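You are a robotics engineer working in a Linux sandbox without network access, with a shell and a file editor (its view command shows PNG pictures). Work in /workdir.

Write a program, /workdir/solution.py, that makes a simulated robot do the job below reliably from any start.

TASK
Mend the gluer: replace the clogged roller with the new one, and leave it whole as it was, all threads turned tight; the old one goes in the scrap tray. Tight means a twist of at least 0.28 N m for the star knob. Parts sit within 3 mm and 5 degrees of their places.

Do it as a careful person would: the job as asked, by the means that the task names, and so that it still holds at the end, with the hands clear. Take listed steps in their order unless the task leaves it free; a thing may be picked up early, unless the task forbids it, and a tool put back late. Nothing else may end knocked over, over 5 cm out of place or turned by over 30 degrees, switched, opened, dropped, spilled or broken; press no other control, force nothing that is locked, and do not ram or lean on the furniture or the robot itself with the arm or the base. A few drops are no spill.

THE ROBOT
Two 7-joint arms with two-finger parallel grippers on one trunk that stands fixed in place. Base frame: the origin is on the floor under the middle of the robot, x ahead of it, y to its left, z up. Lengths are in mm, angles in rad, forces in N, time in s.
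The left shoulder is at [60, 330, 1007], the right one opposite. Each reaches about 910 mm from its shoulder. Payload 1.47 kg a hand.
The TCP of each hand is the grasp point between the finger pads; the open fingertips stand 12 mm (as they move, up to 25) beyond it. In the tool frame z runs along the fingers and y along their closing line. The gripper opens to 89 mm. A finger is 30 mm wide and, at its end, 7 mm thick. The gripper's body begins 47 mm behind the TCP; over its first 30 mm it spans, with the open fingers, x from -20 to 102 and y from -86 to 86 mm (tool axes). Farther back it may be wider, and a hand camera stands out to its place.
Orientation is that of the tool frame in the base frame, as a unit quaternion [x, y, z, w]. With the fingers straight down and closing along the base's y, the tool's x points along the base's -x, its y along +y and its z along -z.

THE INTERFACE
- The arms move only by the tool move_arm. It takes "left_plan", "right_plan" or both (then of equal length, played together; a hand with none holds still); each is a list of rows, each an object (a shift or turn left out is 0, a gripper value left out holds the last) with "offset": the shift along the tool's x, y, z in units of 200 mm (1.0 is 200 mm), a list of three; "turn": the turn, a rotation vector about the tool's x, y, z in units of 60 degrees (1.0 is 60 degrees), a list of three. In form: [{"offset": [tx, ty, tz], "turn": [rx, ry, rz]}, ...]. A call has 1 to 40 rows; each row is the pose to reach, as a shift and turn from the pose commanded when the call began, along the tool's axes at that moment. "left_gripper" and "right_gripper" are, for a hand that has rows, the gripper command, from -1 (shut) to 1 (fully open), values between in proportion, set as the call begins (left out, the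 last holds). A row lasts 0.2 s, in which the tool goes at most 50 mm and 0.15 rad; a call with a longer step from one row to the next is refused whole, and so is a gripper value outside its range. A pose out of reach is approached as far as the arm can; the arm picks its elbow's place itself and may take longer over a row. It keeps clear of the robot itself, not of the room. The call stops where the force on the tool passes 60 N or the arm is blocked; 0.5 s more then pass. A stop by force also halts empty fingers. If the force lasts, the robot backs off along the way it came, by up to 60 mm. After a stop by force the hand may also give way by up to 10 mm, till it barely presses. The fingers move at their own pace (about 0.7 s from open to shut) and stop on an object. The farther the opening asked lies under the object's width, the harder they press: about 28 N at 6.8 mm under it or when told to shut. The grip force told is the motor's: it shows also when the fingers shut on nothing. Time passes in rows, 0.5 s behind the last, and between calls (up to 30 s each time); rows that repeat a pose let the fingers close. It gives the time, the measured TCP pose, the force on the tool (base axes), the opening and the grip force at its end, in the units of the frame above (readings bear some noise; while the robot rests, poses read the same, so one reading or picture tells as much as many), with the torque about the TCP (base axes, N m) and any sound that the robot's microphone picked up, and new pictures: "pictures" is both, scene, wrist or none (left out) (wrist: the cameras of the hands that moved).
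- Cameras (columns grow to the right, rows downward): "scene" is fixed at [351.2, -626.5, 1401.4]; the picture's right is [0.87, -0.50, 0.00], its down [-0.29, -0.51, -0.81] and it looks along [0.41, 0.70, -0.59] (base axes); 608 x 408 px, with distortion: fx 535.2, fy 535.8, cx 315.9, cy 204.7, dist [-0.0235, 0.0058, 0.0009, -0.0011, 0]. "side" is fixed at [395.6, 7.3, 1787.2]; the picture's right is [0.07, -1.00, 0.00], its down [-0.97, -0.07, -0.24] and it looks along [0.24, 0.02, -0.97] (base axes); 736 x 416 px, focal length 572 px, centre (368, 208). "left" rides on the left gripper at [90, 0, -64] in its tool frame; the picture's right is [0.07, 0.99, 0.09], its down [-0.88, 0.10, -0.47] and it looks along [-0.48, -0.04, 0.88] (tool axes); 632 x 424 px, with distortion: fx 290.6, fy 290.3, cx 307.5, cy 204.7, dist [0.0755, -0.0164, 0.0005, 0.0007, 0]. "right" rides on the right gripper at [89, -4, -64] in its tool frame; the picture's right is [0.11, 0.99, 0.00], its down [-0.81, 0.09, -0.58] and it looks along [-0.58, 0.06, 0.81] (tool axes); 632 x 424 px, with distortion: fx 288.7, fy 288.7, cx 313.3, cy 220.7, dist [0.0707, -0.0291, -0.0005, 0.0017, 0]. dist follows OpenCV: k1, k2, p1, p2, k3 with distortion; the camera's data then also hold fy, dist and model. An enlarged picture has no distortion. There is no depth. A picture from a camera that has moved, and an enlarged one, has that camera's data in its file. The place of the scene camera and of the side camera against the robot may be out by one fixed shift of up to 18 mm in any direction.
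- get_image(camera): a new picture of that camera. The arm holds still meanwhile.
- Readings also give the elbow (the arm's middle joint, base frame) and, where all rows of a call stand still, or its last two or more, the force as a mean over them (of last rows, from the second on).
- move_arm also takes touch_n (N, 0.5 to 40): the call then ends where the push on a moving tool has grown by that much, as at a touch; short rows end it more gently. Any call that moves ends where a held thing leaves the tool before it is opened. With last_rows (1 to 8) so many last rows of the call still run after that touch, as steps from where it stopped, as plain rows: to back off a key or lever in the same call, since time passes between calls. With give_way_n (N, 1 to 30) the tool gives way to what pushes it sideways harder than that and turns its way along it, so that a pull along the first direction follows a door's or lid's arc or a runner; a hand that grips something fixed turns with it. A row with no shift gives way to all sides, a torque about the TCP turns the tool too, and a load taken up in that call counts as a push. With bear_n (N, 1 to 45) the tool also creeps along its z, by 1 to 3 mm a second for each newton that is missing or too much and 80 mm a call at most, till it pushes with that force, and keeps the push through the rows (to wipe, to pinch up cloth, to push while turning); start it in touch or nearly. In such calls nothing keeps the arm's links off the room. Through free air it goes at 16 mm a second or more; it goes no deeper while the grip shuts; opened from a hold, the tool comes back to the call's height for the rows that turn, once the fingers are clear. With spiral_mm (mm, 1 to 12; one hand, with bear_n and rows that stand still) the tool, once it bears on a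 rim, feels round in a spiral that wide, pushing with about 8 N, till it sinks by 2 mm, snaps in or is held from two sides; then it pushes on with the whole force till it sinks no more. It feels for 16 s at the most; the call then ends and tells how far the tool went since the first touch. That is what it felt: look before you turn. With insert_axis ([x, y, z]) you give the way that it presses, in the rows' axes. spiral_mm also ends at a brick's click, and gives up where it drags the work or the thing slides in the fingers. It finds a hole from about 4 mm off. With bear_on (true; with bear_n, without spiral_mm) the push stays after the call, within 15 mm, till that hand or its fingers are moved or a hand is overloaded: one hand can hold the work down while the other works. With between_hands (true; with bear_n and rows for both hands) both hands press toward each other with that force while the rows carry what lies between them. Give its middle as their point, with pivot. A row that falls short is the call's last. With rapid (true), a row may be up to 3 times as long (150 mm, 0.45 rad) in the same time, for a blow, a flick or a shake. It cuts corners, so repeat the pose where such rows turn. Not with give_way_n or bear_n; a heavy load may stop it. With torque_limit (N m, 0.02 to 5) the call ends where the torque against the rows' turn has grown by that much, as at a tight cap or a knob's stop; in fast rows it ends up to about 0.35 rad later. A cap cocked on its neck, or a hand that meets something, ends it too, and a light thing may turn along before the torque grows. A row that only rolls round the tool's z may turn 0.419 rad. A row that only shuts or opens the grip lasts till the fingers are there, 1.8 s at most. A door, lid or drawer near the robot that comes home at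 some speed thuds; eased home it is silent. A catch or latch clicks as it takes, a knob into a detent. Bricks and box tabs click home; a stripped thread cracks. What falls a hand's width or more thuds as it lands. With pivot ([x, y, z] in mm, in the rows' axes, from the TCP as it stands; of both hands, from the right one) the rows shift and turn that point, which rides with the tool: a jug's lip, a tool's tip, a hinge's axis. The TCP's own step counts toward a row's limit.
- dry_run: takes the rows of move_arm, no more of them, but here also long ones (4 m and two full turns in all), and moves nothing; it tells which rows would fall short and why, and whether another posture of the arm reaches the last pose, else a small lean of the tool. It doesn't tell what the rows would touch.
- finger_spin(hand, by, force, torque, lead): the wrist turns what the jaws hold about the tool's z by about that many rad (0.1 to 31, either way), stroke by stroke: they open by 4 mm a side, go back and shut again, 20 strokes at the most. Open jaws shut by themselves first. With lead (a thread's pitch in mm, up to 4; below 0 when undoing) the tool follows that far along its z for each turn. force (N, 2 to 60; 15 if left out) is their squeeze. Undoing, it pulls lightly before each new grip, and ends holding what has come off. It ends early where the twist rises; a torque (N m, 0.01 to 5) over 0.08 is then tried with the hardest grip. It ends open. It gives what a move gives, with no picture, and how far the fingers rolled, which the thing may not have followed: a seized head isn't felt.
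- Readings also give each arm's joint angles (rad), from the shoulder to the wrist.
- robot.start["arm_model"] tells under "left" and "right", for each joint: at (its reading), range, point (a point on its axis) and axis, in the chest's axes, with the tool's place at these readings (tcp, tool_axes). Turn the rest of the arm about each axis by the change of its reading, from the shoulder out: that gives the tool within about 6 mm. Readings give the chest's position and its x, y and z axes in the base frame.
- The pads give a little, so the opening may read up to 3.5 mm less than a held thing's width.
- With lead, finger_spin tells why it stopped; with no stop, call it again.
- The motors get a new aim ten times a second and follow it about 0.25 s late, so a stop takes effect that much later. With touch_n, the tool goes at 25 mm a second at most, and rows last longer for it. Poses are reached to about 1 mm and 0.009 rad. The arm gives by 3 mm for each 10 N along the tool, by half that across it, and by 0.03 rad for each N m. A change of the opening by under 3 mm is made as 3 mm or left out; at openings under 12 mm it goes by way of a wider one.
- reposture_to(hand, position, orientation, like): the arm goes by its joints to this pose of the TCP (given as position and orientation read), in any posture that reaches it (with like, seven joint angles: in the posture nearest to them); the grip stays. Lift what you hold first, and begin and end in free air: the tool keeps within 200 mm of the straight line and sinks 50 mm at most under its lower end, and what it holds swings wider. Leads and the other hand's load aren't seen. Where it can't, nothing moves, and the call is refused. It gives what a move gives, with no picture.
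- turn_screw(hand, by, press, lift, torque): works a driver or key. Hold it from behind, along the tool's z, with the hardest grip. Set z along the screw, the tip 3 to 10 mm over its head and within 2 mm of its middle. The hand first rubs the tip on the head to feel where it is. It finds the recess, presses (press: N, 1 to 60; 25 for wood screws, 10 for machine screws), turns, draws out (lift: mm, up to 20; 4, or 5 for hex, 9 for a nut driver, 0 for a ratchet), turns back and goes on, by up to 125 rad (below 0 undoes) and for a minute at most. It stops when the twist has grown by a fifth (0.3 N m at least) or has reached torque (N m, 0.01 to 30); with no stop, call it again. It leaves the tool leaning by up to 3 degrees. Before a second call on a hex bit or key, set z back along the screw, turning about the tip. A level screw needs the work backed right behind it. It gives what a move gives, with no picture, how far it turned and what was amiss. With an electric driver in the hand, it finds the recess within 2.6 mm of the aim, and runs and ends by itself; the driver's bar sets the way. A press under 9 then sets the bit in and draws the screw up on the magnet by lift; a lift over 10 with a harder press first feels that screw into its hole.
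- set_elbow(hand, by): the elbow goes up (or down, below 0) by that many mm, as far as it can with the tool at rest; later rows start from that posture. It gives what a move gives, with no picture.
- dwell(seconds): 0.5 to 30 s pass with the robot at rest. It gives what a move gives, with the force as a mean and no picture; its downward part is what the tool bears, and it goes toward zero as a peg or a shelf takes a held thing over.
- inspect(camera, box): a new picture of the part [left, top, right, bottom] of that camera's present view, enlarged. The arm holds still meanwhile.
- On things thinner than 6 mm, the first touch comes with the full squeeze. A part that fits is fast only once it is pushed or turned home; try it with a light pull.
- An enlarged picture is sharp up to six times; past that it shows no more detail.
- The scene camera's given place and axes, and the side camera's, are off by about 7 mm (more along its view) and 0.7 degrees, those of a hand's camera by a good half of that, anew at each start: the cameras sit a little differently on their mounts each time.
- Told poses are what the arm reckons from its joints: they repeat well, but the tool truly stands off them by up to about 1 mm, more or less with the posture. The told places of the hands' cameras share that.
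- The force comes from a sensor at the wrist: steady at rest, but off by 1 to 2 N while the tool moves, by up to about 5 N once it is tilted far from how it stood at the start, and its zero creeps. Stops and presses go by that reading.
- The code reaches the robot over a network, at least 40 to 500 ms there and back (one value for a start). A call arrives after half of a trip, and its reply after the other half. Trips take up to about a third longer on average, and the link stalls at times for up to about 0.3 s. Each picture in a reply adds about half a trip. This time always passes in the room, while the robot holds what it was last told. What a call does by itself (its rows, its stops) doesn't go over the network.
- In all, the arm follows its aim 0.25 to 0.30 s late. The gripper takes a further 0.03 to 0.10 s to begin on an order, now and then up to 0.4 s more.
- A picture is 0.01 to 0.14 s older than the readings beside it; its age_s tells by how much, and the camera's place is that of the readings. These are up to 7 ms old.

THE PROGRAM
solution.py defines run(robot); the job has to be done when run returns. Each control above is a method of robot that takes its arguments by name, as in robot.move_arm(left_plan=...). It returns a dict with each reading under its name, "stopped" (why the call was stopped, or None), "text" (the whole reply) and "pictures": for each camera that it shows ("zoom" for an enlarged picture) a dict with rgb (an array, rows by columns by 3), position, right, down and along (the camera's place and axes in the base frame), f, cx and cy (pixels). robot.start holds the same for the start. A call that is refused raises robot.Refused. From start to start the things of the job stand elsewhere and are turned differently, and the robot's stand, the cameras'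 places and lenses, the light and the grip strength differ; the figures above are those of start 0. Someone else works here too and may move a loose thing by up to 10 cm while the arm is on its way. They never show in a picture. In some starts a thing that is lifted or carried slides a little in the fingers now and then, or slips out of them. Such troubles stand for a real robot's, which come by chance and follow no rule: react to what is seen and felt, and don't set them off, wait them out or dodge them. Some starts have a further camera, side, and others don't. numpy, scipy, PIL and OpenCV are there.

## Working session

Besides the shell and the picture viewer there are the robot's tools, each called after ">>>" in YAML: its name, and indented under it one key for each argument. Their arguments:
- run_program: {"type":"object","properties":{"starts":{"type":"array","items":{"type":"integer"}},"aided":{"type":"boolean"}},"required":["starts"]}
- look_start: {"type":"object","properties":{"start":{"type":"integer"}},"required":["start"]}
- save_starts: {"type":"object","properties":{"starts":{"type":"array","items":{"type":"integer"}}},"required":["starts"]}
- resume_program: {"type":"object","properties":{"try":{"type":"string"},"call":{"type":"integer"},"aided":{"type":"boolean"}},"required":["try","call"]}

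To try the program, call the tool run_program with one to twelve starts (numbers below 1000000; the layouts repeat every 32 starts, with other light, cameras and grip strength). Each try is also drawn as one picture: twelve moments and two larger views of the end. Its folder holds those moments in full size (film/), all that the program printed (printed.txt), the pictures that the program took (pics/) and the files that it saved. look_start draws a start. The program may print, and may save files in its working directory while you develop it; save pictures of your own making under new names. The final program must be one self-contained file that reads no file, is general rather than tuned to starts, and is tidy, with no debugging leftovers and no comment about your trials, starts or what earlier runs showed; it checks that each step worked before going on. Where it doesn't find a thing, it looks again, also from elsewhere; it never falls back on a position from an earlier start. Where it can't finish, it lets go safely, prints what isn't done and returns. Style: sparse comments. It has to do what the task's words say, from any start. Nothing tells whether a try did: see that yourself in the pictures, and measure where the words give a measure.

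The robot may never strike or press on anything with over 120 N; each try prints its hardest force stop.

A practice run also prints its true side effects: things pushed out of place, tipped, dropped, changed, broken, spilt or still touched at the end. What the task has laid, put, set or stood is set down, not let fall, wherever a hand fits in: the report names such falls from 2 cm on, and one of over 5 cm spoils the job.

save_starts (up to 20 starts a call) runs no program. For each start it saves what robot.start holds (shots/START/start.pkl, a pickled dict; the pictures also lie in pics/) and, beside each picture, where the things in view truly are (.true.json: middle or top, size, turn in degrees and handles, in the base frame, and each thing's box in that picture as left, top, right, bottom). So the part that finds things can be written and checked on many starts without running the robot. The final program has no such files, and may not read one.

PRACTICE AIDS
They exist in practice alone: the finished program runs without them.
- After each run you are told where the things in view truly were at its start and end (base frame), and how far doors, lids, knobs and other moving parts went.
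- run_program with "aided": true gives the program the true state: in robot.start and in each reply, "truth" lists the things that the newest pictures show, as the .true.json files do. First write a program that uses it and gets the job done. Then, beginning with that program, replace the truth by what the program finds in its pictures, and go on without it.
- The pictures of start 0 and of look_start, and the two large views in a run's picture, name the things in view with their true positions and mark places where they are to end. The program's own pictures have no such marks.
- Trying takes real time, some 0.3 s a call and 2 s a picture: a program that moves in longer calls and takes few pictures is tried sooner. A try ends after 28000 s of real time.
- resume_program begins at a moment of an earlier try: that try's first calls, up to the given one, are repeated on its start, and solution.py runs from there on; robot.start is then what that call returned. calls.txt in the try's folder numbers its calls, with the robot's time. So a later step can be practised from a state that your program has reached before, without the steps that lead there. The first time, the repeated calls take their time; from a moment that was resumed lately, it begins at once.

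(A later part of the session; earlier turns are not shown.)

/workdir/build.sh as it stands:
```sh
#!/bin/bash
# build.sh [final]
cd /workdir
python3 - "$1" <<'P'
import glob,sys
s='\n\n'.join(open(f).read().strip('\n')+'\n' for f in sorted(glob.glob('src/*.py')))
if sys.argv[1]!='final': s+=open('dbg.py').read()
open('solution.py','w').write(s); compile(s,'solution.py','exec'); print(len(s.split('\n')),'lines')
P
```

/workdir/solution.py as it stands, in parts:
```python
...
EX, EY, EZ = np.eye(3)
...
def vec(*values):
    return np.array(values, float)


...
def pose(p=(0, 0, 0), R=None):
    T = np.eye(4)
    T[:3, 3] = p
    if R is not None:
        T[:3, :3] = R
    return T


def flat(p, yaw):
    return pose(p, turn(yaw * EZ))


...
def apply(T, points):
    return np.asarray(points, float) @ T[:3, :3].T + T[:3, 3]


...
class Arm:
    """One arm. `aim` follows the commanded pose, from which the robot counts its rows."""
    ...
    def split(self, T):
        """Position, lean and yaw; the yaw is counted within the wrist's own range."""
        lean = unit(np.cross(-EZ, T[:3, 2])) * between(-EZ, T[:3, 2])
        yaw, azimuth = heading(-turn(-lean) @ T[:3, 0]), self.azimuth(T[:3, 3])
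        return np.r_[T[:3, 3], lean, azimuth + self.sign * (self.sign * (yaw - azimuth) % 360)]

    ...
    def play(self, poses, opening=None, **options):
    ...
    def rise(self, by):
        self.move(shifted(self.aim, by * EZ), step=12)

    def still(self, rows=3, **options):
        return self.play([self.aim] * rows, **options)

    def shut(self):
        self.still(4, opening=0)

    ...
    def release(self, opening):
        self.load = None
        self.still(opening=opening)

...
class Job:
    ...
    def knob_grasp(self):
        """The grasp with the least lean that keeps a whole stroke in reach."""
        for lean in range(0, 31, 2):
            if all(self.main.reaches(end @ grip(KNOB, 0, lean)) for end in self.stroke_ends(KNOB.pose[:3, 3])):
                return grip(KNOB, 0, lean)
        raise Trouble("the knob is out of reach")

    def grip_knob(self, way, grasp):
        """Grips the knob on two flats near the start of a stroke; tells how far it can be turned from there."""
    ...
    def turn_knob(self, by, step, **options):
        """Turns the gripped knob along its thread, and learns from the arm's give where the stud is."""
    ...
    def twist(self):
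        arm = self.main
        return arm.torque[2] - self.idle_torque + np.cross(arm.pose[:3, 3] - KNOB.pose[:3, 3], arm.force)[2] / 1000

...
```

>>> run_program:
  starts: [1000,1001,1002,1003,1004,1005,1006,1007,1008,1009,1010,1011]
  aided: false

```text
start 1000: the program ran to its end; ended at 881 s after 347 calls; force stops 0; side effects: none; picture: runs/040_start1000/film.png
truly, at the start (base frame, mm): roller middle [699.0, -88.0, 759.0], turned -47.0 degrees; bearing yoke middle [605.0, 138.0, 813.0], turned -87.0 degrees; star knob middle [647.0, 140.0, 836.0], turned -11.0 degrees; clogged roller middle [585.0, 132.0, 797.0], turned -87.0 degrees; cem scrap top [669.0, 358.0, 735.0], turned -102.0 degrees; roller cradle middle [721.0, -98.0, 749.0], turned -135.0 degrees
truly, at the end (base frame, mm): roller middle [585.0, 132.0, 797.0], turned -87.0 degrees; bearing yoke middle [606.0, 138.0, 813.0], turned -87.0 degrees; star knob middle [647.0, 140.0, 835.0], turned -95.0 degrees; clogged roller middle [667.0, 352.0, 756.0], turned -102.0 degrees; cem scrap top [669.0, 358.0, 735.0], turned -102.0 degrees; scrap tray middle [669.0, 358.0, 748.0], turned -102.0 degrees
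The knob is tight at 0.44 N m.
The gluer is mended.

start 1001: the program ran to its end; ended at 844 s after 348 calls; force stops 0; side effects: none; picture: runs/040_start1001/film.png
truly, at the start (base frame, mm): roller middle [659.0, -281.0, 763.0], turned -147.0 degrees; bearing yoke middle [627.0, -23.0, 817.0], turned -95.0 degrees; star knob middle [668.0, -27.0, 840.0], turned -125.0 degrees; clogged roller middle [605.0, -26.0, 801.0], turned -95.0 degrees; cem scrap top [683.0, 249.0, 739.0], turned -128.0 degrees; roller cradle middle [641.0, -286.0, 753.0], turned -82.0 degrees
truly, at the end (base frame, mm): roller middle [605.0, -26.0, 801.0], turned -96.0 degrees; bearing yoke middle [627.0, -23.0, 817.0], turned -96.0 degrees; star knob middle [668.0, -27.0, 839.0], turned 122.0 degrees; clogged roller middle [680.0, 245.0, 760.0], turned -128.0 degrees; cem scrap top [683.0, 249.0, 739.0], turned -128.0 degrees; roller cradle middle [641.0, -286.0, 753.0], turned -82.0 degrees; scrap tray middle [683.0, 249.0, 752.0], turned -128.0 degrees
The knob is tight at 0.43 N m.
The gluer is mended.

start 1002: the program ran to its end; ended at 839 s after 348 calls; force stops 0; side effects: none; picture: runs/040_start1002/film.png
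truly, at the start (base frame, mm): roller middle [768.0, -181.0, 775.0], turned 9.0 degrees; bearing yoke middle [637.0, 92.0, 829.0], turned -88.0 degrees; star knob middle [679.0, 93.0, 852.0], turned 142.0 degrees; clogged roller middle [617.0, 86.0, 813.0], turned -88.0 degrees; cem scrap top [603.0, 342.0, 751.0], turned -100.0 degrees; scrap tray middle [603.0, 342.0, 765.0], turned -100.0 degrees
truly, at the end (base frame, mm): roller middle [617.0, 87.0, 813.0], turned -88.0 degrees; bearing yoke middle [638.0, 92.0, 829.0], turned -88.0 degrees; star knob middle [679.0, 93.0, 851.0], turned -95.0 degrees; clogged roller middle [599.0, 338.0, 772.0], turned -100.0 degrees; cem scrap top [603.0, 342.0, 751.0], turned -100.0 degrees; scrap tray middle [603.0, 342.0, 765.0], turned -100.0 degrees
The knob is tight at 0.44 N m.
The gluer is mended.

start 1003: the program ran to its end; ended at 876 s after 361 calls; force stops 0; side effects: none; picture: runs/040_start1003/film.png
truly, at the start (base frame, mm): roller middle [663.0, -267.0, 764.0], turned 160.0 degrees; bearing yoke middle [637.0, 63.0, 818.0], turned -90.0 degrees; star knob middle [679.0, 63.0, 840.0], turned -90.0 degrees; clogged roller middle [616.0, 58.0, 802.0], turned -90.0 degrees; cem scrap top [647.0, 279.0, 740.0], turned -88.0 degrees; scrap tray middle [647.0, 279.0, 754.0], turned -88.0 degrees
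truly, at the end (base frame, mm): roller middle [616.0, 59.0, 802.0], turned -90.0 degrees; bearing yoke middle [637.0, 62.0, 818.0], turned -90.0 degrees; star knob middle [679.0, 63.0, 840.0], turned -103.0 degrees; clogged roller middle [649.0, 272.0, 761.0], turned -88.0 degrees; cem scrap top [647.0, 279.0, 740.0], turned -88.0 degrees; scrap tray middle [647.0, 279.0, 754.0], turned -88.0 degrees; roller cradle middle [666.0, -285.0, 754.0], turned -108.0 degrees
The knob is tight at 0.52 N m.
The gluer is mended.

start 1004: the program ran to its end; ended at 913 s after 328 calls; force stops 0; side effects: none; picture: runs/040_start1004/film.png
truly, at the start (base frame, mm): roller middle [722.0, -222.0, 761.0], turned -160.0 degrees; bearing yoke middle [628.0, 57.0, 815.0], turned -87.0 degrees; star knob middle [670.0, 59.0, 839.0], turned -118.0 degrees; clogged roller middle [607.0, 51.0, 799.0], turned -87.0 degrees; cem scrap top [636.0, 320.0, 737.0], turned -63.0 degrees; scrap tray middle [636.0, 320.0, 750.0], turned -63.0 degrees
truly, at the end (base frame, mm): roller middle [607.0, 51.0, 799.0], turned -87.0 degrees; bearing yoke middle [628.0, 57.0, 815.0], turned -87.0 degrees; star knob middle [670.0, 59.0, 837.0], turned 78.0 degrees; clogged roller middle [644.0, 318.0, 758.0], turned -63.0 degrees; cem scrap top [637.0, 320.0, 737.0], turned -63.0 degrees; scrap tray middle [637.0, 320.0, 750.0], turned -63.0 degrees; roller cradle middle [725.0, -236.0, 751.0], turned -37.0 degrees
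The knob is tight at 0.48 N m.
The gluer is mended.

start 1005: the program ran to its end; ended at 947 s after 331 calls; force stops 0; side effects: none; picture: runs/040_start1005/film.png
truly, at the start (base frame, mm): roller middle [739.0, -153.0, 765.0], turned -47.0 degrees; bearing yoke middle [696.0, 123.0, 818.0], turned -89.0 degrees; star knob middle [738.0, 124.0, 842.0], turned -54.0 degrees; clogged roller middle [675.0, 117.0, 802.0], turned -89.0 degrees; cem scrap top [743.0, 348.0, 740.0], turned -89.0 degrees
truly, at the end (base frame, mm): roller middle [676.0, 118.0, 802.0], turned -89.0 degrees; bearing yoke middle [696.0, 123.0, 818.0], turned -88.0 degrees; star knob middle [738.0, 124.0, 840.0], turned 29.0 degrees; clogged roller middle [743.0, 343.0, 761.0], turned -89.0 degrees; cem scrap top [744.0, 348.0, 740.0], turned -89.0 degrees; scrap tray middle [744.0, 348.0, 754.0], turned -89.0 degrees
The knob is tight at 0.48 N m.
The gluer is mended.

start 1006: the program ran to its end; ended at 1018 s after 374 calls; force stops 0; side effects: none; picture: runs/040_start1006/film.png
truly, at the start (base frame, mm): roller middle [775.0, -208.0, 773.0], turned -72.0 degrees; bearing yoke middle [643.0, 16.0, 823.0], turned -89.0 degrees; star knob middle [685.0, 17.0, 845.0], turned 21.0 degrees; clogged roller middle [622.0, 11.0, 807.0], turned -89.0 degrees; cem scrap top [635.0, 258.0, 745.0], turned -100.0 degrees
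truly, at the end (base frame, mm): roller middle [622.0, 9.0, 807.0], turned -89.0 degrees; bearing yoke middle [644.0, 16.0, 823.0], turned -89.0 degrees; star knob middle [685.0, 17.0, 845.0], turned 116.0 degrees; clogged roller middle [636.0, 251.0, 766.0], turned -100.0 degrees; cem scrap top [636.0, 258.0, 745.0], turned -100.0 degrees; scrap tray middle [636.0, 258.0, 759.0], turned -100.0 degrees
The knob is tight at 0.68 N m.
The gluer is mended.

start 1007: the program ran to its end; ended at 974 s after 366 calls; force stops 0; side effects: none; picture: runs/040_start1007/film.png
truly, at the start (base frame, mm): roller middle [760.0, -367.0, 775.0], turned -43.0 degrees; bearing yoke middle [659.0, -29.0, 829.0], turned -88.0 degrees; star knob middle [701.0, -28.0, 852.0], turned 40.0 degrees; clogged roller middle [639.0, -35.0, 813.0], turned -88.0 degrees; cem scrap top [636.0, 239.0, 751.0], turned -104.0 degrees
truly, at the end (base frame, mm): roller middle [639.0, -35.0, 812.0], turned -88.0 degrees; bearing yoke middle [660.0, -29.0, 829.0], turned -88.0 degrees; star knob middle [701.0, -28.0, 851.0], turned 88.0 degrees; clogged roller middle [634.0, 233.0, 771.0], turned -104.0 degrees; cem scrap top [637.0, 239.0, 751.0], turned -104.0 degrees; roller cradle middle [758.0, -364.0, 765.0], turned -101.0 degrees; scrap tray middle [637.0, 239.0, 764.0], turned -104.0 degrees
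The yoke slipped out of the fingers.
The knob is tight at 0.44 N m.
The gluer is mended.

start 1008: the program ran to its end; ended at 968 s after 365 calls; force stops 0; side effects: none; picture: runs/040_start1008/film.png
truly, at the start (base frame, mm): roller middle [586.0, -372.0, 773.0], turned 3.0 degrees; bearing yoke middle [623.0, -54.0, 826.0], turned -93.0 degrees; star knob middle [665.0, -56.0, 849.0], turned -135.0 degrees; clogged roller middle [602.0, -57.0, 810.0], turned -93.0 degrees; cem scrap top [613.0, 193.0, 748.0], turned -104.0 degrees; scrap tray middle [613.0, 193.0, 762.0], turned -104.0 degrees
truly, at the end (base frame, mm): roller middle [602.0, -57.0, 810.0], turned -94.0 degrees; bearing yoke middle [623.0, -54.0, 826.0], turned -93.0 degrees; star knob middle [665.0, -56.0, 848.0], turned -59.0 degrees; clogged roller middle [613.0, 188.0, 769.0], turned -104.0 degrees; cem scrap top [613.0, 193.0, 748.0], turned -104.0 degrees; roller cradle middle [578.0, -378.0, 762.0], turned -111.0 degrees; scrap tray middle [613.0, 193.0, 762.0], turned -104.0 degrees
The knob is tight at 0.46 N m.
The gluer is mended.

start 1009: the program ran to its end; ended at 1088 s after 388 calls; force stops 0; side effects: none; picture: runs/040_start1009/film.png
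truly, at the start (base frame, mm): roller middle [753.0, -404.0, 768.0], turned -174.0 degrees; bearing yoke middle [683.0, -52.0, 822.0], turned -92.0 degrees; star knob middle [725.0, -53.0, 844.0], turned -92.0 degrees; clogged roller middle [661.0, -56.0, 806.0], turned -92.0 degrees; cem scrap top [758.0, 222.0, 744.0], turned -68.0 degrees
truly, at the end (base frame, mm): roller middle [662.0, -55.0, 806.0], turned -92.0 degrees; bearing yoke middle [683.0, -52.0, 822.0], turned -92.0 degrees; star knob middle [725.0, -53.0, 844.0], turned -108.0 degrees; clogged roller middle [755.0, 215.0, 765.0], turned -69.0 degrees; cem scrap top [758.0, 222.0, 744.0], turned -68.0 degrees; roller cradle middle [759.0, -410.0, 758.0], turned -45.0 degrees; scrap tray middle [758.0, 222.0, 757.0], turned -68.0 degrees
The new roller slipped out of the fingers.
The knob is tight at 0.43 N m.
The gluer is mended.

start 1010: the program ran to its end; ended at 903 s after 347 calls; force stops 0; side effects: none; picture: runs/040_start1010/film.png
truly, at the start (base frame, mm): roller middle [776.0, -325.0, 762.0], turned -126.0 degrees; bearing yoke middle [660.0, -10.0, 815.0], turned -94.0 degrees; star knob middle [702.0, -14.0, 838.0], turned -121.0 degrees; clogged roller middle [639.0, -14.0, 799.0], turned -94.0 degrees; cem scrap top [762.0, 236.0, 737.0], turned -132.0 degrees; scrap tray middle [762.0, 236.0, 751.0], turned -132.0 degrees
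truly, at the end (base frame, mm): roller middle [639.0, -13.0, 799.0], turned -94.0 degrees; bearing yoke middle [661.0, -11.0, 815.0], turned -94.0 degrees; star knob middle [702.0, -14.0, 837.0], turned -167.0 degrees; clogged roller middle [759.0, 231.0, 758.0], turned -132.0 degrees; cem scrap top [762.0, 236.0, 737.0], turned -132.0 degrees; roller cradle middle [770.0, -334.0, 751.0], turned -81.0 degrees; scrap tray middle [762.0, 236.0, 751.0], turned -132.0 degrees
The knob is tight at 0.47 N m.
The gluer is mended.

start 1011: the program ran to its end; ended at 929 s after 375 calls; force stops 0; side effects: none; picture: runs/040_start1011/film.png
truly, at the start (base frame, mm): roller middle [763.0, -91.0, 772.0], turned -65.0 degrees; bearing yoke middle [652.0, 146.0, 825.0], turned -84.0 degrees; star knob middle [694.0, 151.0, 848.0], turned 21.0 degrees; clogged roller middle [632.0, 139.0, 809.0], turned -84.0 degrees; cem scrap top [683.0, 371.0, 747.0], turned -65.0 degrees; scrap tray middle [683.0, 371.0, 761.0], turned -65.0 degrees
truly, at the end (base frame, mm): roller middle [632.0, 138.0, 809.0], turned -84.0 degrees; bearing yoke middle [653.0, 146.0, 825.0], turned -84.0 degrees; star knob middle [694.0, 151.0, 847.0], turned 84.0 degrees; clogged roller middle [684.0, 366.0, 768.0], turned -65.0 degrees; cem scrap top [683.0, 371.0, 747.0], turned -65.0 degrees; scrap tray middle [683.0, 371.0, 761.0], turned -65.0 degrees
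The knob is tight at 0.49 N m.
The gluer is mended.
```

```bash
cd /workdir; cp -r src src_040; cp solution.py solution_040.py; ls runs/040_start1006; grep -il "crack\|strip" runs/040_*/*.txt; tail -32 runs/040_start1006/calls.txt | cut -c1-200
```

```text
calls.txt
film
film.png
pics
printed.txt
solution.py
343 969.0 s move_arm
344 970.5 s move_arm
345 971.6 s move_arm
346 972.7 s move_arm
347 973.8 s move_arm
348 975.0 s move_arm
349 976.5 s move_arm
350 977.6 s move_arm
351 978.7 s move_arm
352 979.8 s move_arm
353 980.9 s move_arm
354 982.5 s move_arm
355 983.7 s move_arm
356 984.9 s move_arm
357 986.0 s move_arm
358 987.1 s move_arm
359 988.6 s move_arm
360 989.7 s move_arm
361 991.2 s move_arm
362 992.4 s move_arm
363 993.5 s move_arm
364 994.7 s move_arm
365 995.9 s move_arm
366 998.3 s move_arm
367 1000.3 s move_arm
368 1003.9 s move_arm
369 1005.0 s move_arm
370 1009.8 s move_arm
371 1011.0 s move_arm
372 1012.9 s move_arm
373 1016.6 s move_arm
374 1018.1 s move_arm
```

View /workdir/runs/040_start1007/film.png

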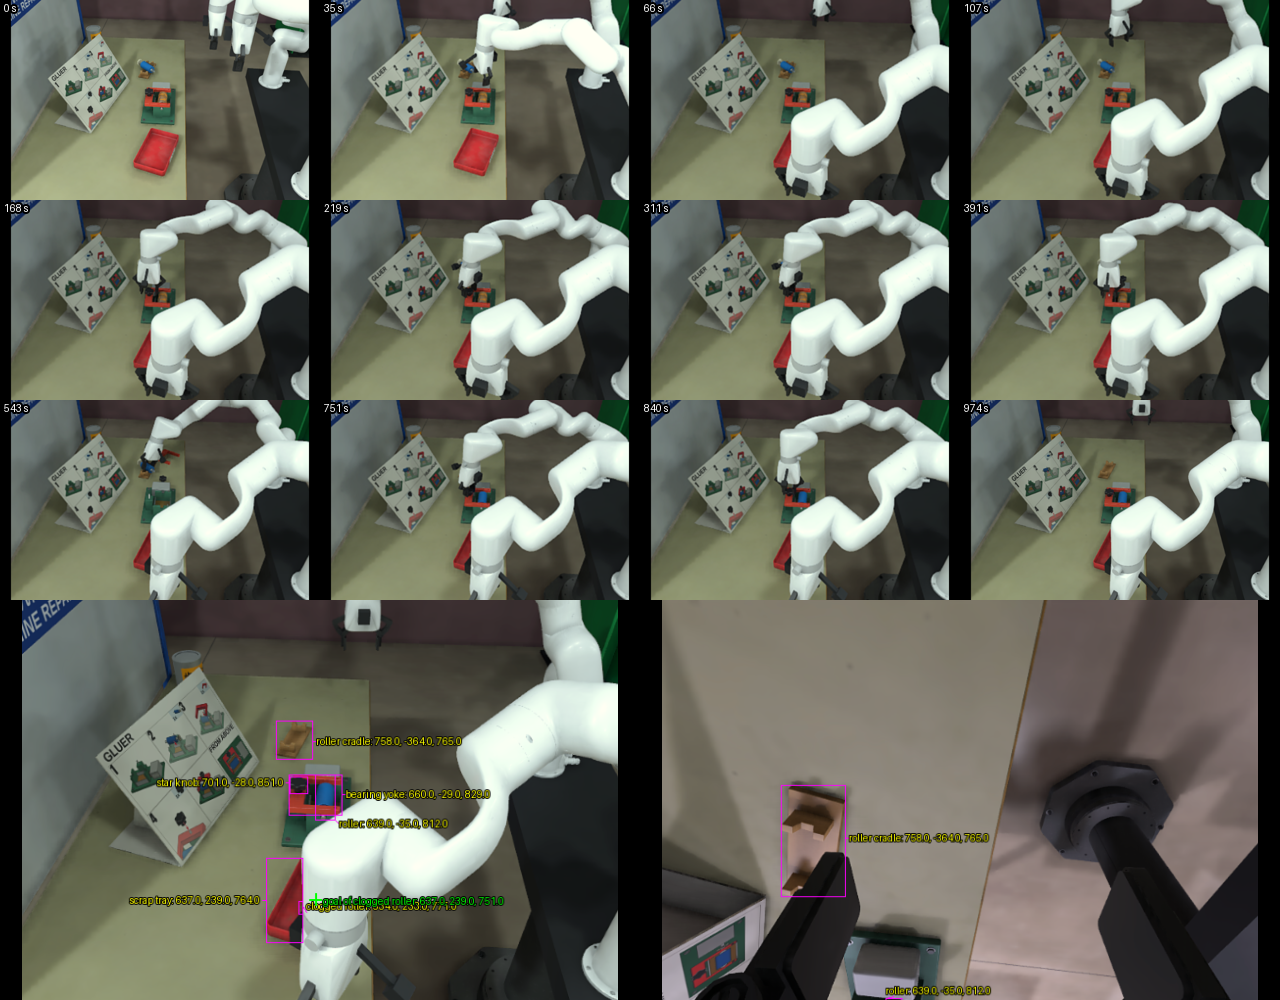

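```bash
cd /workdir && ./build.sh
```

```text
1794 lines
```

>>> run_program:
  starts: [1006,1012,1013,1014,1015,1016,1017,1018,1019,1020,1021,1022]
  aided: true

```text
start 1006: the program ran to its end; ended at 994 s after 357 calls; force stops 0; side effects: none; picture: runs/041_start1006/film.png
truly, at the start (base frame, mm): roller middle [775.0, -208.0, 773.0], turned -72.0 degrees; bearing yoke middle [643.0, 16.0, 823.0], turned -89.0 degrees; star knob middle [685.0, 17.0, 845.0], turned 21.0 degrees; clogged roller middle [622.0, 11.0, 807.0], turned -89.0 degrees; cem scrap top [635.0, 258.0, 745.0], turned -100.0 degrees
truly, at the end (base frame, mm): roller middle [622.0, 10.0, 807.0], turned -89.0 degrees; bearing yoke middle [644.0, 16.0, 823.0], turned -89.0 degrees; star knob middle [685.0, 17.0, 845.0], turned -108.0 degrees; clogged roller middle [635.0, 252.0, 766.0], turned -99.0 degrees; cem scrap top [636.0, 258.0, 745.0], turned -100.0 degrees; scrap tray middle [636.0, 258.0, 759.0], turned -100.0 degrees
The knob is tight at 0.48 N m.
The gluer is mended.

start 1012: the program ran to its end; ended at 972 s after 378 calls; force stops 0; side effects: none; picture: runs/041_start1012/film.png
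truly, at the start (base frame, mm): roller middle [657.0, -139.0, 775.0], turned 26.0 degrees; bearing yoke middle [604.0, 198.0, 829.0], turned -83.0 degrees; star knob middle [645.0, 203.0, 851.0], turned -83.0 degrees; clogged roller middle [583.0, 190.0, 813.0], turned -83.0 degrees; cem scrap top [543.0, 428.0, 751.0], turned -72.0 degrees; scrap tray middle [543.0, 428.0, 765.0], turned -72.0 degrees
truly, at the end (base frame, mm): roller middle [584.0, 191.0, 813.0], turned -83.0 degrees; bearing yoke middle [604.0, 197.0, 829.0], turned -83.0 degrees; star knob middle [645.0, 203.0, 851.0], turned -93.0 degrees; clogged roller middle [546.0, 424.0, 772.0], turned -72.0 degrees; cem scrap top [543.0, 428.0, 751.0], turned -72.0 degrees; scrap tray middle [543.0, 428.0, 765.0], turned -72.0 degrees; leaflet middle [864.0, 276.0, 880.0], turned -94.0 degrees
The knob is tight at 0.45 N m.
The gluer is mended.

start 1013: the program ran to its end; ended at 991 s after 381 calls; force stops 0; side effects: none; picture: runs/041_start1013/film.png
truly, at the start (base frame, mm): roller middle [730.0, -123.0, 776.0], turned 30.0 degrees; bearing yoke middle [625.0, 103.0, 830.0], turned -85.0 degrees; star knob middle [666.0, 107.0, 854.0], turned 73.0 degrees; clogged roller middle [604.0, 96.0, 814.0], turned -85.0 degrees; cem scrap top [625.0, 334.0, 752.0], turned -91.0 degrees
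truly, at the end (base frame, mm): roller middle [605.0, 97.0, 814.0], turned -85.0 degrees; bearing yoke middle [625.0, 103.0, 830.0], turned -85.0 degrees; star knob middle [666.0, 107.0, 852.0], turned 143.0 degrees; clogged roller middle [624.0, 327.0, 773.0], turned -91.0 degrees; cem scrap top [625.0, 334.0, 752.0], turned -91.0 degrees; scrap tray middle [625.0, 334.0, 765.0], turned -91.0 degrees
The knob slipped out of the fingers.
The knob is tight at 0.46 N m.
The gluer is mended.

start 1014: the program ran to its end; ended at 1080 s after 414 calls; force stops 0; side effects: none; picture: runs/041_start1014/film.png
truly, at the start (base frame, mm): roller middle [588.0, -465.0, 758.0], turned 23.0 degrees; bearing yoke middle [642.0, -83.0, 812.0], turned -95.0 degrees; star knob middle [684.0, -86.0, 834.0], turned -95.0 degrees; clogged roller middle [621.0, -86.0, 796.0], turned -95.0 degrees; cem scrap top [663.0, 174.0, 734.0], turned -76.0 degrees
truly, at the end (base frame, mm): roller middle [621.0, -87.0, 796.0], turned -95.0 degrees; bearing yoke middle [643.0, -82.0, 812.0], turned -95.0 degrees; star knob middle [684.0, -86.0, 834.0], turned -58.0 degrees; clogged roller middle [664.0, 169.0, 755.0], turned -75.0 degrees; cem scrap top [663.0, 174.0, 734.0], turned -76.0 degrees; roller cradle middle [592.0, -445.0, 748.0], turned -84.0 degrees; scrap tray middle [663.0, 174.0, 748.0], turned -76.0 degrees
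The knob slipped out of the fingers.
The knob is tight at 0.48 N m.
The gluer is mended.

start 1015: the program ran to its end; ended at 909 s after 360 calls; force stops 0; side effects: none; picture: runs/041_start1015/film.png
truly, at the start (base frame, mm): roller middle [581.0, -261.0, 768.0], turned -84.0 degrees; bearing yoke middle [623.0, 41.0, 819.0], turned -87.0 degrees; star knob middle [665.0, 43.0, 841.0], turned -87.0 degrees; clogged roller middle [602.0, 35.0, 803.0], turned -87.0 degrees; cem scrap top [620.0, 268.0, 741.0], turned -63.0 degrees; scrap tray middle [620.0, 268.0, 754.0], turned -63.0 degrees; roller cradle middle [583.0, -261.0, 755.0], turned -84.0 degrees
truly, at the end (base frame, mm): roller middle [602.0, 35.0, 802.0], turned -87.0 degrees; bearing yoke middle [623.0, 41.0, 819.0], turned -87.0 degrees; star knob middle [665.0, 43.0, 841.0], turned -166.0 degrees; clogged roller middle [622.0, 262.0, 762.0], turned -63.0 degrees; cem scrap top [620.0, 268.0, 741.0], turned -63.0 degrees; scrap tray middle [620.0, 268.0, 754.0], turned -63.0 degrees; roller cradle middle [583.0, -261.0, 755.0], turned -84.0 degrees
The knob is tight at 0.49 N m.
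The gluer is mended.

start 1016: the program ran to its end; ended at 990 s after 362 calls; force stops 0; side effects: none; picture: runs/041_start1016/film.png
truly, at the start (base frame, mm): roller middle [629.0, -214.0, 762.0], turned -11.0 degrees; bearing yoke middle [631.0, 165.0, 816.0], turned -87.0 degrees; star knob middle [673.0, 167.0, 839.0], turned 85.0 degrees; clogged roller middle [611.0, 158.0, 800.0], turned -87.0 degrees; cem scrap top [659.0, 430.0, 738.0], turned -58.0 degrees; scrap tray middle [659.0, 430.0, 752.0], turned -58.0 degrees
truly, at the end (base frame, mm): roller middle [611.0, 158.0, 800.0], turned -87.0 degrees; bearing yoke middle [632.0, 165.0, 816.0], turned -87.0 degrees; star knob middle [673.0, 167.0, 838.0], turned -91.0 degrees; clogged roller middle [663.0, 427.0, 759.0], turned -58.0 degrees; cem scrap top [660.0, 430.0, 738.0], turned -58.0 degrees; scrap tray middle [660.0, 430.0, 752.0], turned -58.0 degrees; roller cradle middle [651.0, -198.0, 752.0], turned -81.0 degrees
The knob is tight at 0.44 N m.
The gluer is mended.

start 1017: the program ran to its end; ended at 890 s after 370 calls; force stops 0; side effects: none; picture: runs/041_start1017/film.png
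truly, at the start (base frame, mm): roller middle [794.0, -59.0, 759.0], turned 48.0 degrees; bearing yoke middle [645.0, 171.0, 813.0], turned -86.0 degrees; star knob middle [687.0, 174.0, 837.0], turned 145.0 degrees; clogged roller middle [625.0, 165.0, 797.0], turned -86.0 degrees; cem scrap top [727.0, 444.0, 735.0], turned -74.0 degrees
truly, at the end (base frame, mm): roller middle [625.0, 165.0, 797.0], turned -86.0 degrees; bearing yoke middle [646.0, 171.0, 813.0], turned -86.0 degrees; star knob middle [687.0, 174.0, 835.0], turned 82.0 degrees; clogged roller middle [730.0, 441.0, 756.0], turned -74.0 degrees; cem scrap top [728.0, 444.0, 735.0], turned -74.0 degrees; scrap tray middle [728.0, 444.0, 749.0], turned -74.0 degrees
The knob is tight at 0.52 N m.
The gluer is mended.

start 1018: the program ran to its end; ended at 1108 s after 427 calls; force stops 0; side effects: none; picture: runs/041_start1018/film.png
truly, at the start (base frame, mm): roller middle [757.0, -237.0, 772.0], turned 118.0 degrees; bearing yoke middle [661.0, -7.0, 826.0], turned -96.0 degrees; star knob middle [702.0, -12.0, 848.0], turned -96.0 degrees; clogged roller middle [639.0, -10.0, 810.0], turned -96.0 degrees; cem scrap top [682.0, 280.0, 748.0], turned -100.0 degrees; roller cradle middle [744.0, -257.0, 762.0], turned -130.0 degrees
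truly, at the end (base frame, mm): roller middle [640.0, -10.0, 810.0], turned -96.0 degrees; bearing yoke middle [661.0, -7.0, 826.0], turned -97.0 degrees; star knob middle [702.0, -12.0, 848.0], turned -108.0 degrees; clogged roller middle [682.0, 275.0, 769.0], turned -99.0 degrees; cem scrap top [682.0, 280.0, 748.0], turned -100.0 degrees; scrap tray middle [682.0, 280.0, 761.0], turned -100.0 degrees; roller cradle middle [740.0, -258.0, 762.0], turned -131.0 degrees
The yoke slipped out of the fingers.
The knob is tight at 0.50 N m.
The gluer is mended.

start 1019: the program ran to its end; ended at 837 s after 344 calls; force stops 0; side effects: none; picture: runs/041_start1019/film.png
truly, at the start (base frame, mm): roller middle [597.0, -79.0, 776.0], turned 13.0 degrees; bearing yoke middle [603.0, 185.0, 830.0], turned -85.0 degrees; star knob middle [645.0, 188.0, 853.0], turned -117.0 degrees; clogged roller middle [582.0, 178.0, 814.0], turned -85.0 degrees; cem scrap top [686.0, 448.0, 752.0], turned -81.0 degrees; roller cradle middle [613.0, -83.0, 766.0], turned -67.0 degrees
truly, at the end (base frame, mm): roller middle [583.0, 179.0, 814.0], turned -85.0 degrees; bearing yoke middle [604.0, 185.0, 830.0], turned -85.0 degrees; star knob middle [645.0, 188.0, 852.0], turned -150.0 degrees; clogged roller middle [686.0, 442.0, 773.0], turned -81.0 degrees; cem scrap top [686.0, 448.0, 752.0], turned -81.0 degrees; scrap tray middle [686.0, 448.0, 766.0], turned -81.0 degrees
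The knob is tight at 0.44 N m.
The gluer is mended.

start 1020: the program ran to its end; ended at 1009 s after 378 calls; force stops 0; side effects: none; picture: runs/041_start1020/film.png
truly, at the start (base frame, mm): roller middle [542.0, -363.0, 781.0], turned -86.0 degrees; bearing yoke middle [634.0, -104.0, 831.0], turned -96.0 degrees; star knob middle [676.0, -108.0, 853.0], turned -96.0 degrees; clogged roller middle [613.0, -107.0, 815.0], turned -96.0 degrees; cem scrap top [636.0, 184.0, 753.0], turned -103.0 degrees; roller cradle middle [543.0, -363.0, 767.0], turned -86.0 degrees
truly, at the end (base frame, mm): roller middle [613.0, -106.0, 815.0], turned -96.0 degrees; bearing yoke middle [635.0, -104.0, 831.0], turned -96.0 degrees; star knob middle [676.0, -108.0, 853.0], turned 67.0 degrees; clogged roller middle [634.0, 179.0, 774.0], turned -103.0 degrees; cem scrap top [636.0, 184.0, 753.0], turned -103.0 degrees; roller cradle middle [543.0, -363.0, 767.0], turned -86.0 degrees; scrap tray middle [636.0, 184.0, 766.0], turned -103.0 degrees
The knob is tight at 0.47 N m.
The gluer is mended.

start 1021: the program ran to its end; ended at 972 s after 355 calls; force stops 0; side effects: none; picture: runs/041_start1021/film.png
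truly, at the start (base frame, mm): roller middle [757.0, -62.0, 758.0], turned -161.0 degrees; bearing yoke middle [635.0, 186.0, 812.0], turned -83.0 degrees; star knob middle [676.0, 191.0, 835.0], turned 107.0 degrees; clogged roller middle [614.0, 179.0, 796.0], turned -83.0 degrees; cem scrap top [574.0, 460.0, 734.0], turned -76.0 degrees; roller cradle middle [773.0, -74.0, 748.0], turned -59.0 degrees
truly, at the end (base frame, mm): roller middle [615.0, 179.0, 796.0], turned -83.0 degrees; bearing yoke middle [635.0, 186.0, 812.0], turned -83.0 degrees; star knob middle [676.0, 191.0, 834.0], turned -152.0 degrees; clogged roller middle [575.0, 454.0, 755.0], turned -76.0 degrees; cem scrap top [574.0, 460.0, 734.0], turned -76.0 degrees; scrap tray middle [574.0, 460.0, 748.0], turned -76.0 degrees
The knob is tight at 0.46 N m.
The gluer is mended.

start 1022: the program ran to its end; ended at 851 s after 340 calls; force stops 0; side effects: none; picture: runs/041_start1022/film.png
truly, at the start (base frame, mm): roller middle [724.0, -230.0, 780.0], turned -141.0 degrees; bearing yoke middle [648.0, 21.0, 830.0], turned -89.0 degrees; star knob middle [690.0, 22.0, 853.0], turned 163.0 degrees; clogged roller middle [627.0, 15.0, 814.0], turned -89.0 degrees; cem scrap top [649.0, 282.0, 752.0], turned -89.0 degrees; scrap tray middle [649.0, 282.0, 766.0], turned -89.0 degrees
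truly, at the end (base frame, mm): roller middle [628.0, 16.0, 814.0], turned -89.0 degrees; bearing yoke middle [648.0, 21.0, 830.0], turned -89.0 degrees; star knob middle [690.0, 22.0, 852.0], turned -98.0 degrees; clogged roller middle [650.0, 276.0, 773.0], turned -90.0 degrees; cem scrap top [649.0, 282.0, 752.0], turned -89.0 degrees; scrap tray middle [649.0, 282.0, 766.0], turned -89.0 degrees; roller cradle middle [725.0, -231.0, 766.0], turned -141.0 degrees
The knob is tight at 0.44 N m.
The gluer is mended.
```

```bash
cd /workdir && cat mkex.sh; sed -n 318,343p runs/040_start1006/calls.txt | tr '\n' ';'; cat > ex41.py <<'EOF'

def run(robot):
    arms=[Arm(robot,'left'),Arm(robot,'right')]
    arm=min(arms,key=lambda a:a.pose[2,3]); c=vec(685,17,845)
    print(arm.side,arm.pose[:3,3].round(1),arm.width,arm.torque, [l for l in robot.start['text'].split('\n') if 'heard' in l])
    arm.still(3,opening=60); idle=arm.torque[2]; arm.shut(); print('width',arm.width)
    c[:2]=apply(arm.pose,10*EZ)[:2]
    out=[]
    for k in range(18):
        r=arm.play([flat(c,2.5)@pose(-c)@arm.aim]*3)
        out.append('%.2f'%(arm.torque[2]-idle)+''.join(l for l in r['text'].split('\n') if 'heard' in l))
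    print('undoing twist',*out)
EOF
./build.sh final && cat ex41.py >> solution.py
```

```text
#!/bin/bash
cat src/[a-g]_*.py $1 > solution.py
318 936.4 s move_arm;319 937.9 s move_arm;320 939.0 s move_arm;321 940.5 s move_arm;322 941.6 s move_arm;323 943.2 s move_arm;324 945.1 s move_arm;325 946.3 s move_arm;326 947.4 s move_arm;327 948.6 s move_arm;328 950.1 s move_arm;329 951.2 s move_arm;330 952.3 s move_arm;331 953.5 s move_arm;332 954.7 s move_arm;333 956.2 s move_arm;334 957.4 s move_arm;335 959.0 s move_arm;336 960.1 s move_arm;337 961.7 s move_arm;338 962.8 s move_arm;339 964.0 s move_arm;340 965.1 s move_arm;341 966.2 s move_arm;342 967.8 s move_arm;343 969.0 s move_arm;1680 lines
```

>>> resume_program:
  try: "040_start1006"
  call: 365
  aided: true

```text
start 1006: the program ran to its end; ended at 1029 s after 20 calls; force stops 0; side effects: cem knob is still touched; picture: runs/042_start1006/film.png
truly, at the start (base frame, mm): roller middle [775.0, -208.0, 773.0], turned -72.0 degrees; bearing yoke middle [643.0, 16.0, 823.0], turned -89.0 degrees; star knob middle [685.0, 17.0, 845.0], turned 21.0 degrees; clogged roller middle [622.0, 11.0, 807.0], turned -89.0 degrees; cem scrap top [635.0, 258.0, 745.0], turned -100.0 degrees
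truly, at the end (base frame, mm): roller middle [622.0, 9.0, 807.0], turned -89.0 degrees; bearing yoke middle [644.0, 16.0, 823.0], turned -89.0 degrees; star knob middle [685.0, 17.0, 845.0], turned 159.0 degrees; clogged roller middle [636.0, 251.0, 766.0], turned -100.0 degrees; cem scrap top [636.0, 258.0, 745.0], turned -100.0 degrees; leaflet middle [947.0, 29.0, 874.0], turned -85.0 degrees; roller cradle middle [776.0, -208.0, 759.0], turned -72.0 degrees; scrap tray middle [636.0, 258.0, 759.0], turned -100.0 degrees
left [684.6  16.9 861.9] 39.6 [ 0.4  -0.11 -0.11] []
width 39.6
undoing twist -0.44 -0.04 -0.30 -0.78 -0.67 -0.43 -0.62 -0.24 -0.11 -0.29 0.02 -0.29 -0.10 -0.14 -0.09 0.08 -0.06 0.02
```

```bash
cd /workdir && cat > ex42.py <<'EOF'

_check = Job.check
def check(self):
    _check(self)
    arm = self.main; self.grip_knob(1, self.knob_grasp()); out = []
    for k in range(14):
        self.turn_knob(2.5, 2.5); r = [self.twist()]
        for _ in range(4): arm.still(1); r.append(self.twist())
        out.append('%.0f' % (-100 * np.mean(r)))
    print('undo', *out); arm.release(60); arm.rise(55)
Job.check = check
EOF
./build.sh && cat ex42.py >> solution.py
```

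```text
1794 lines
```

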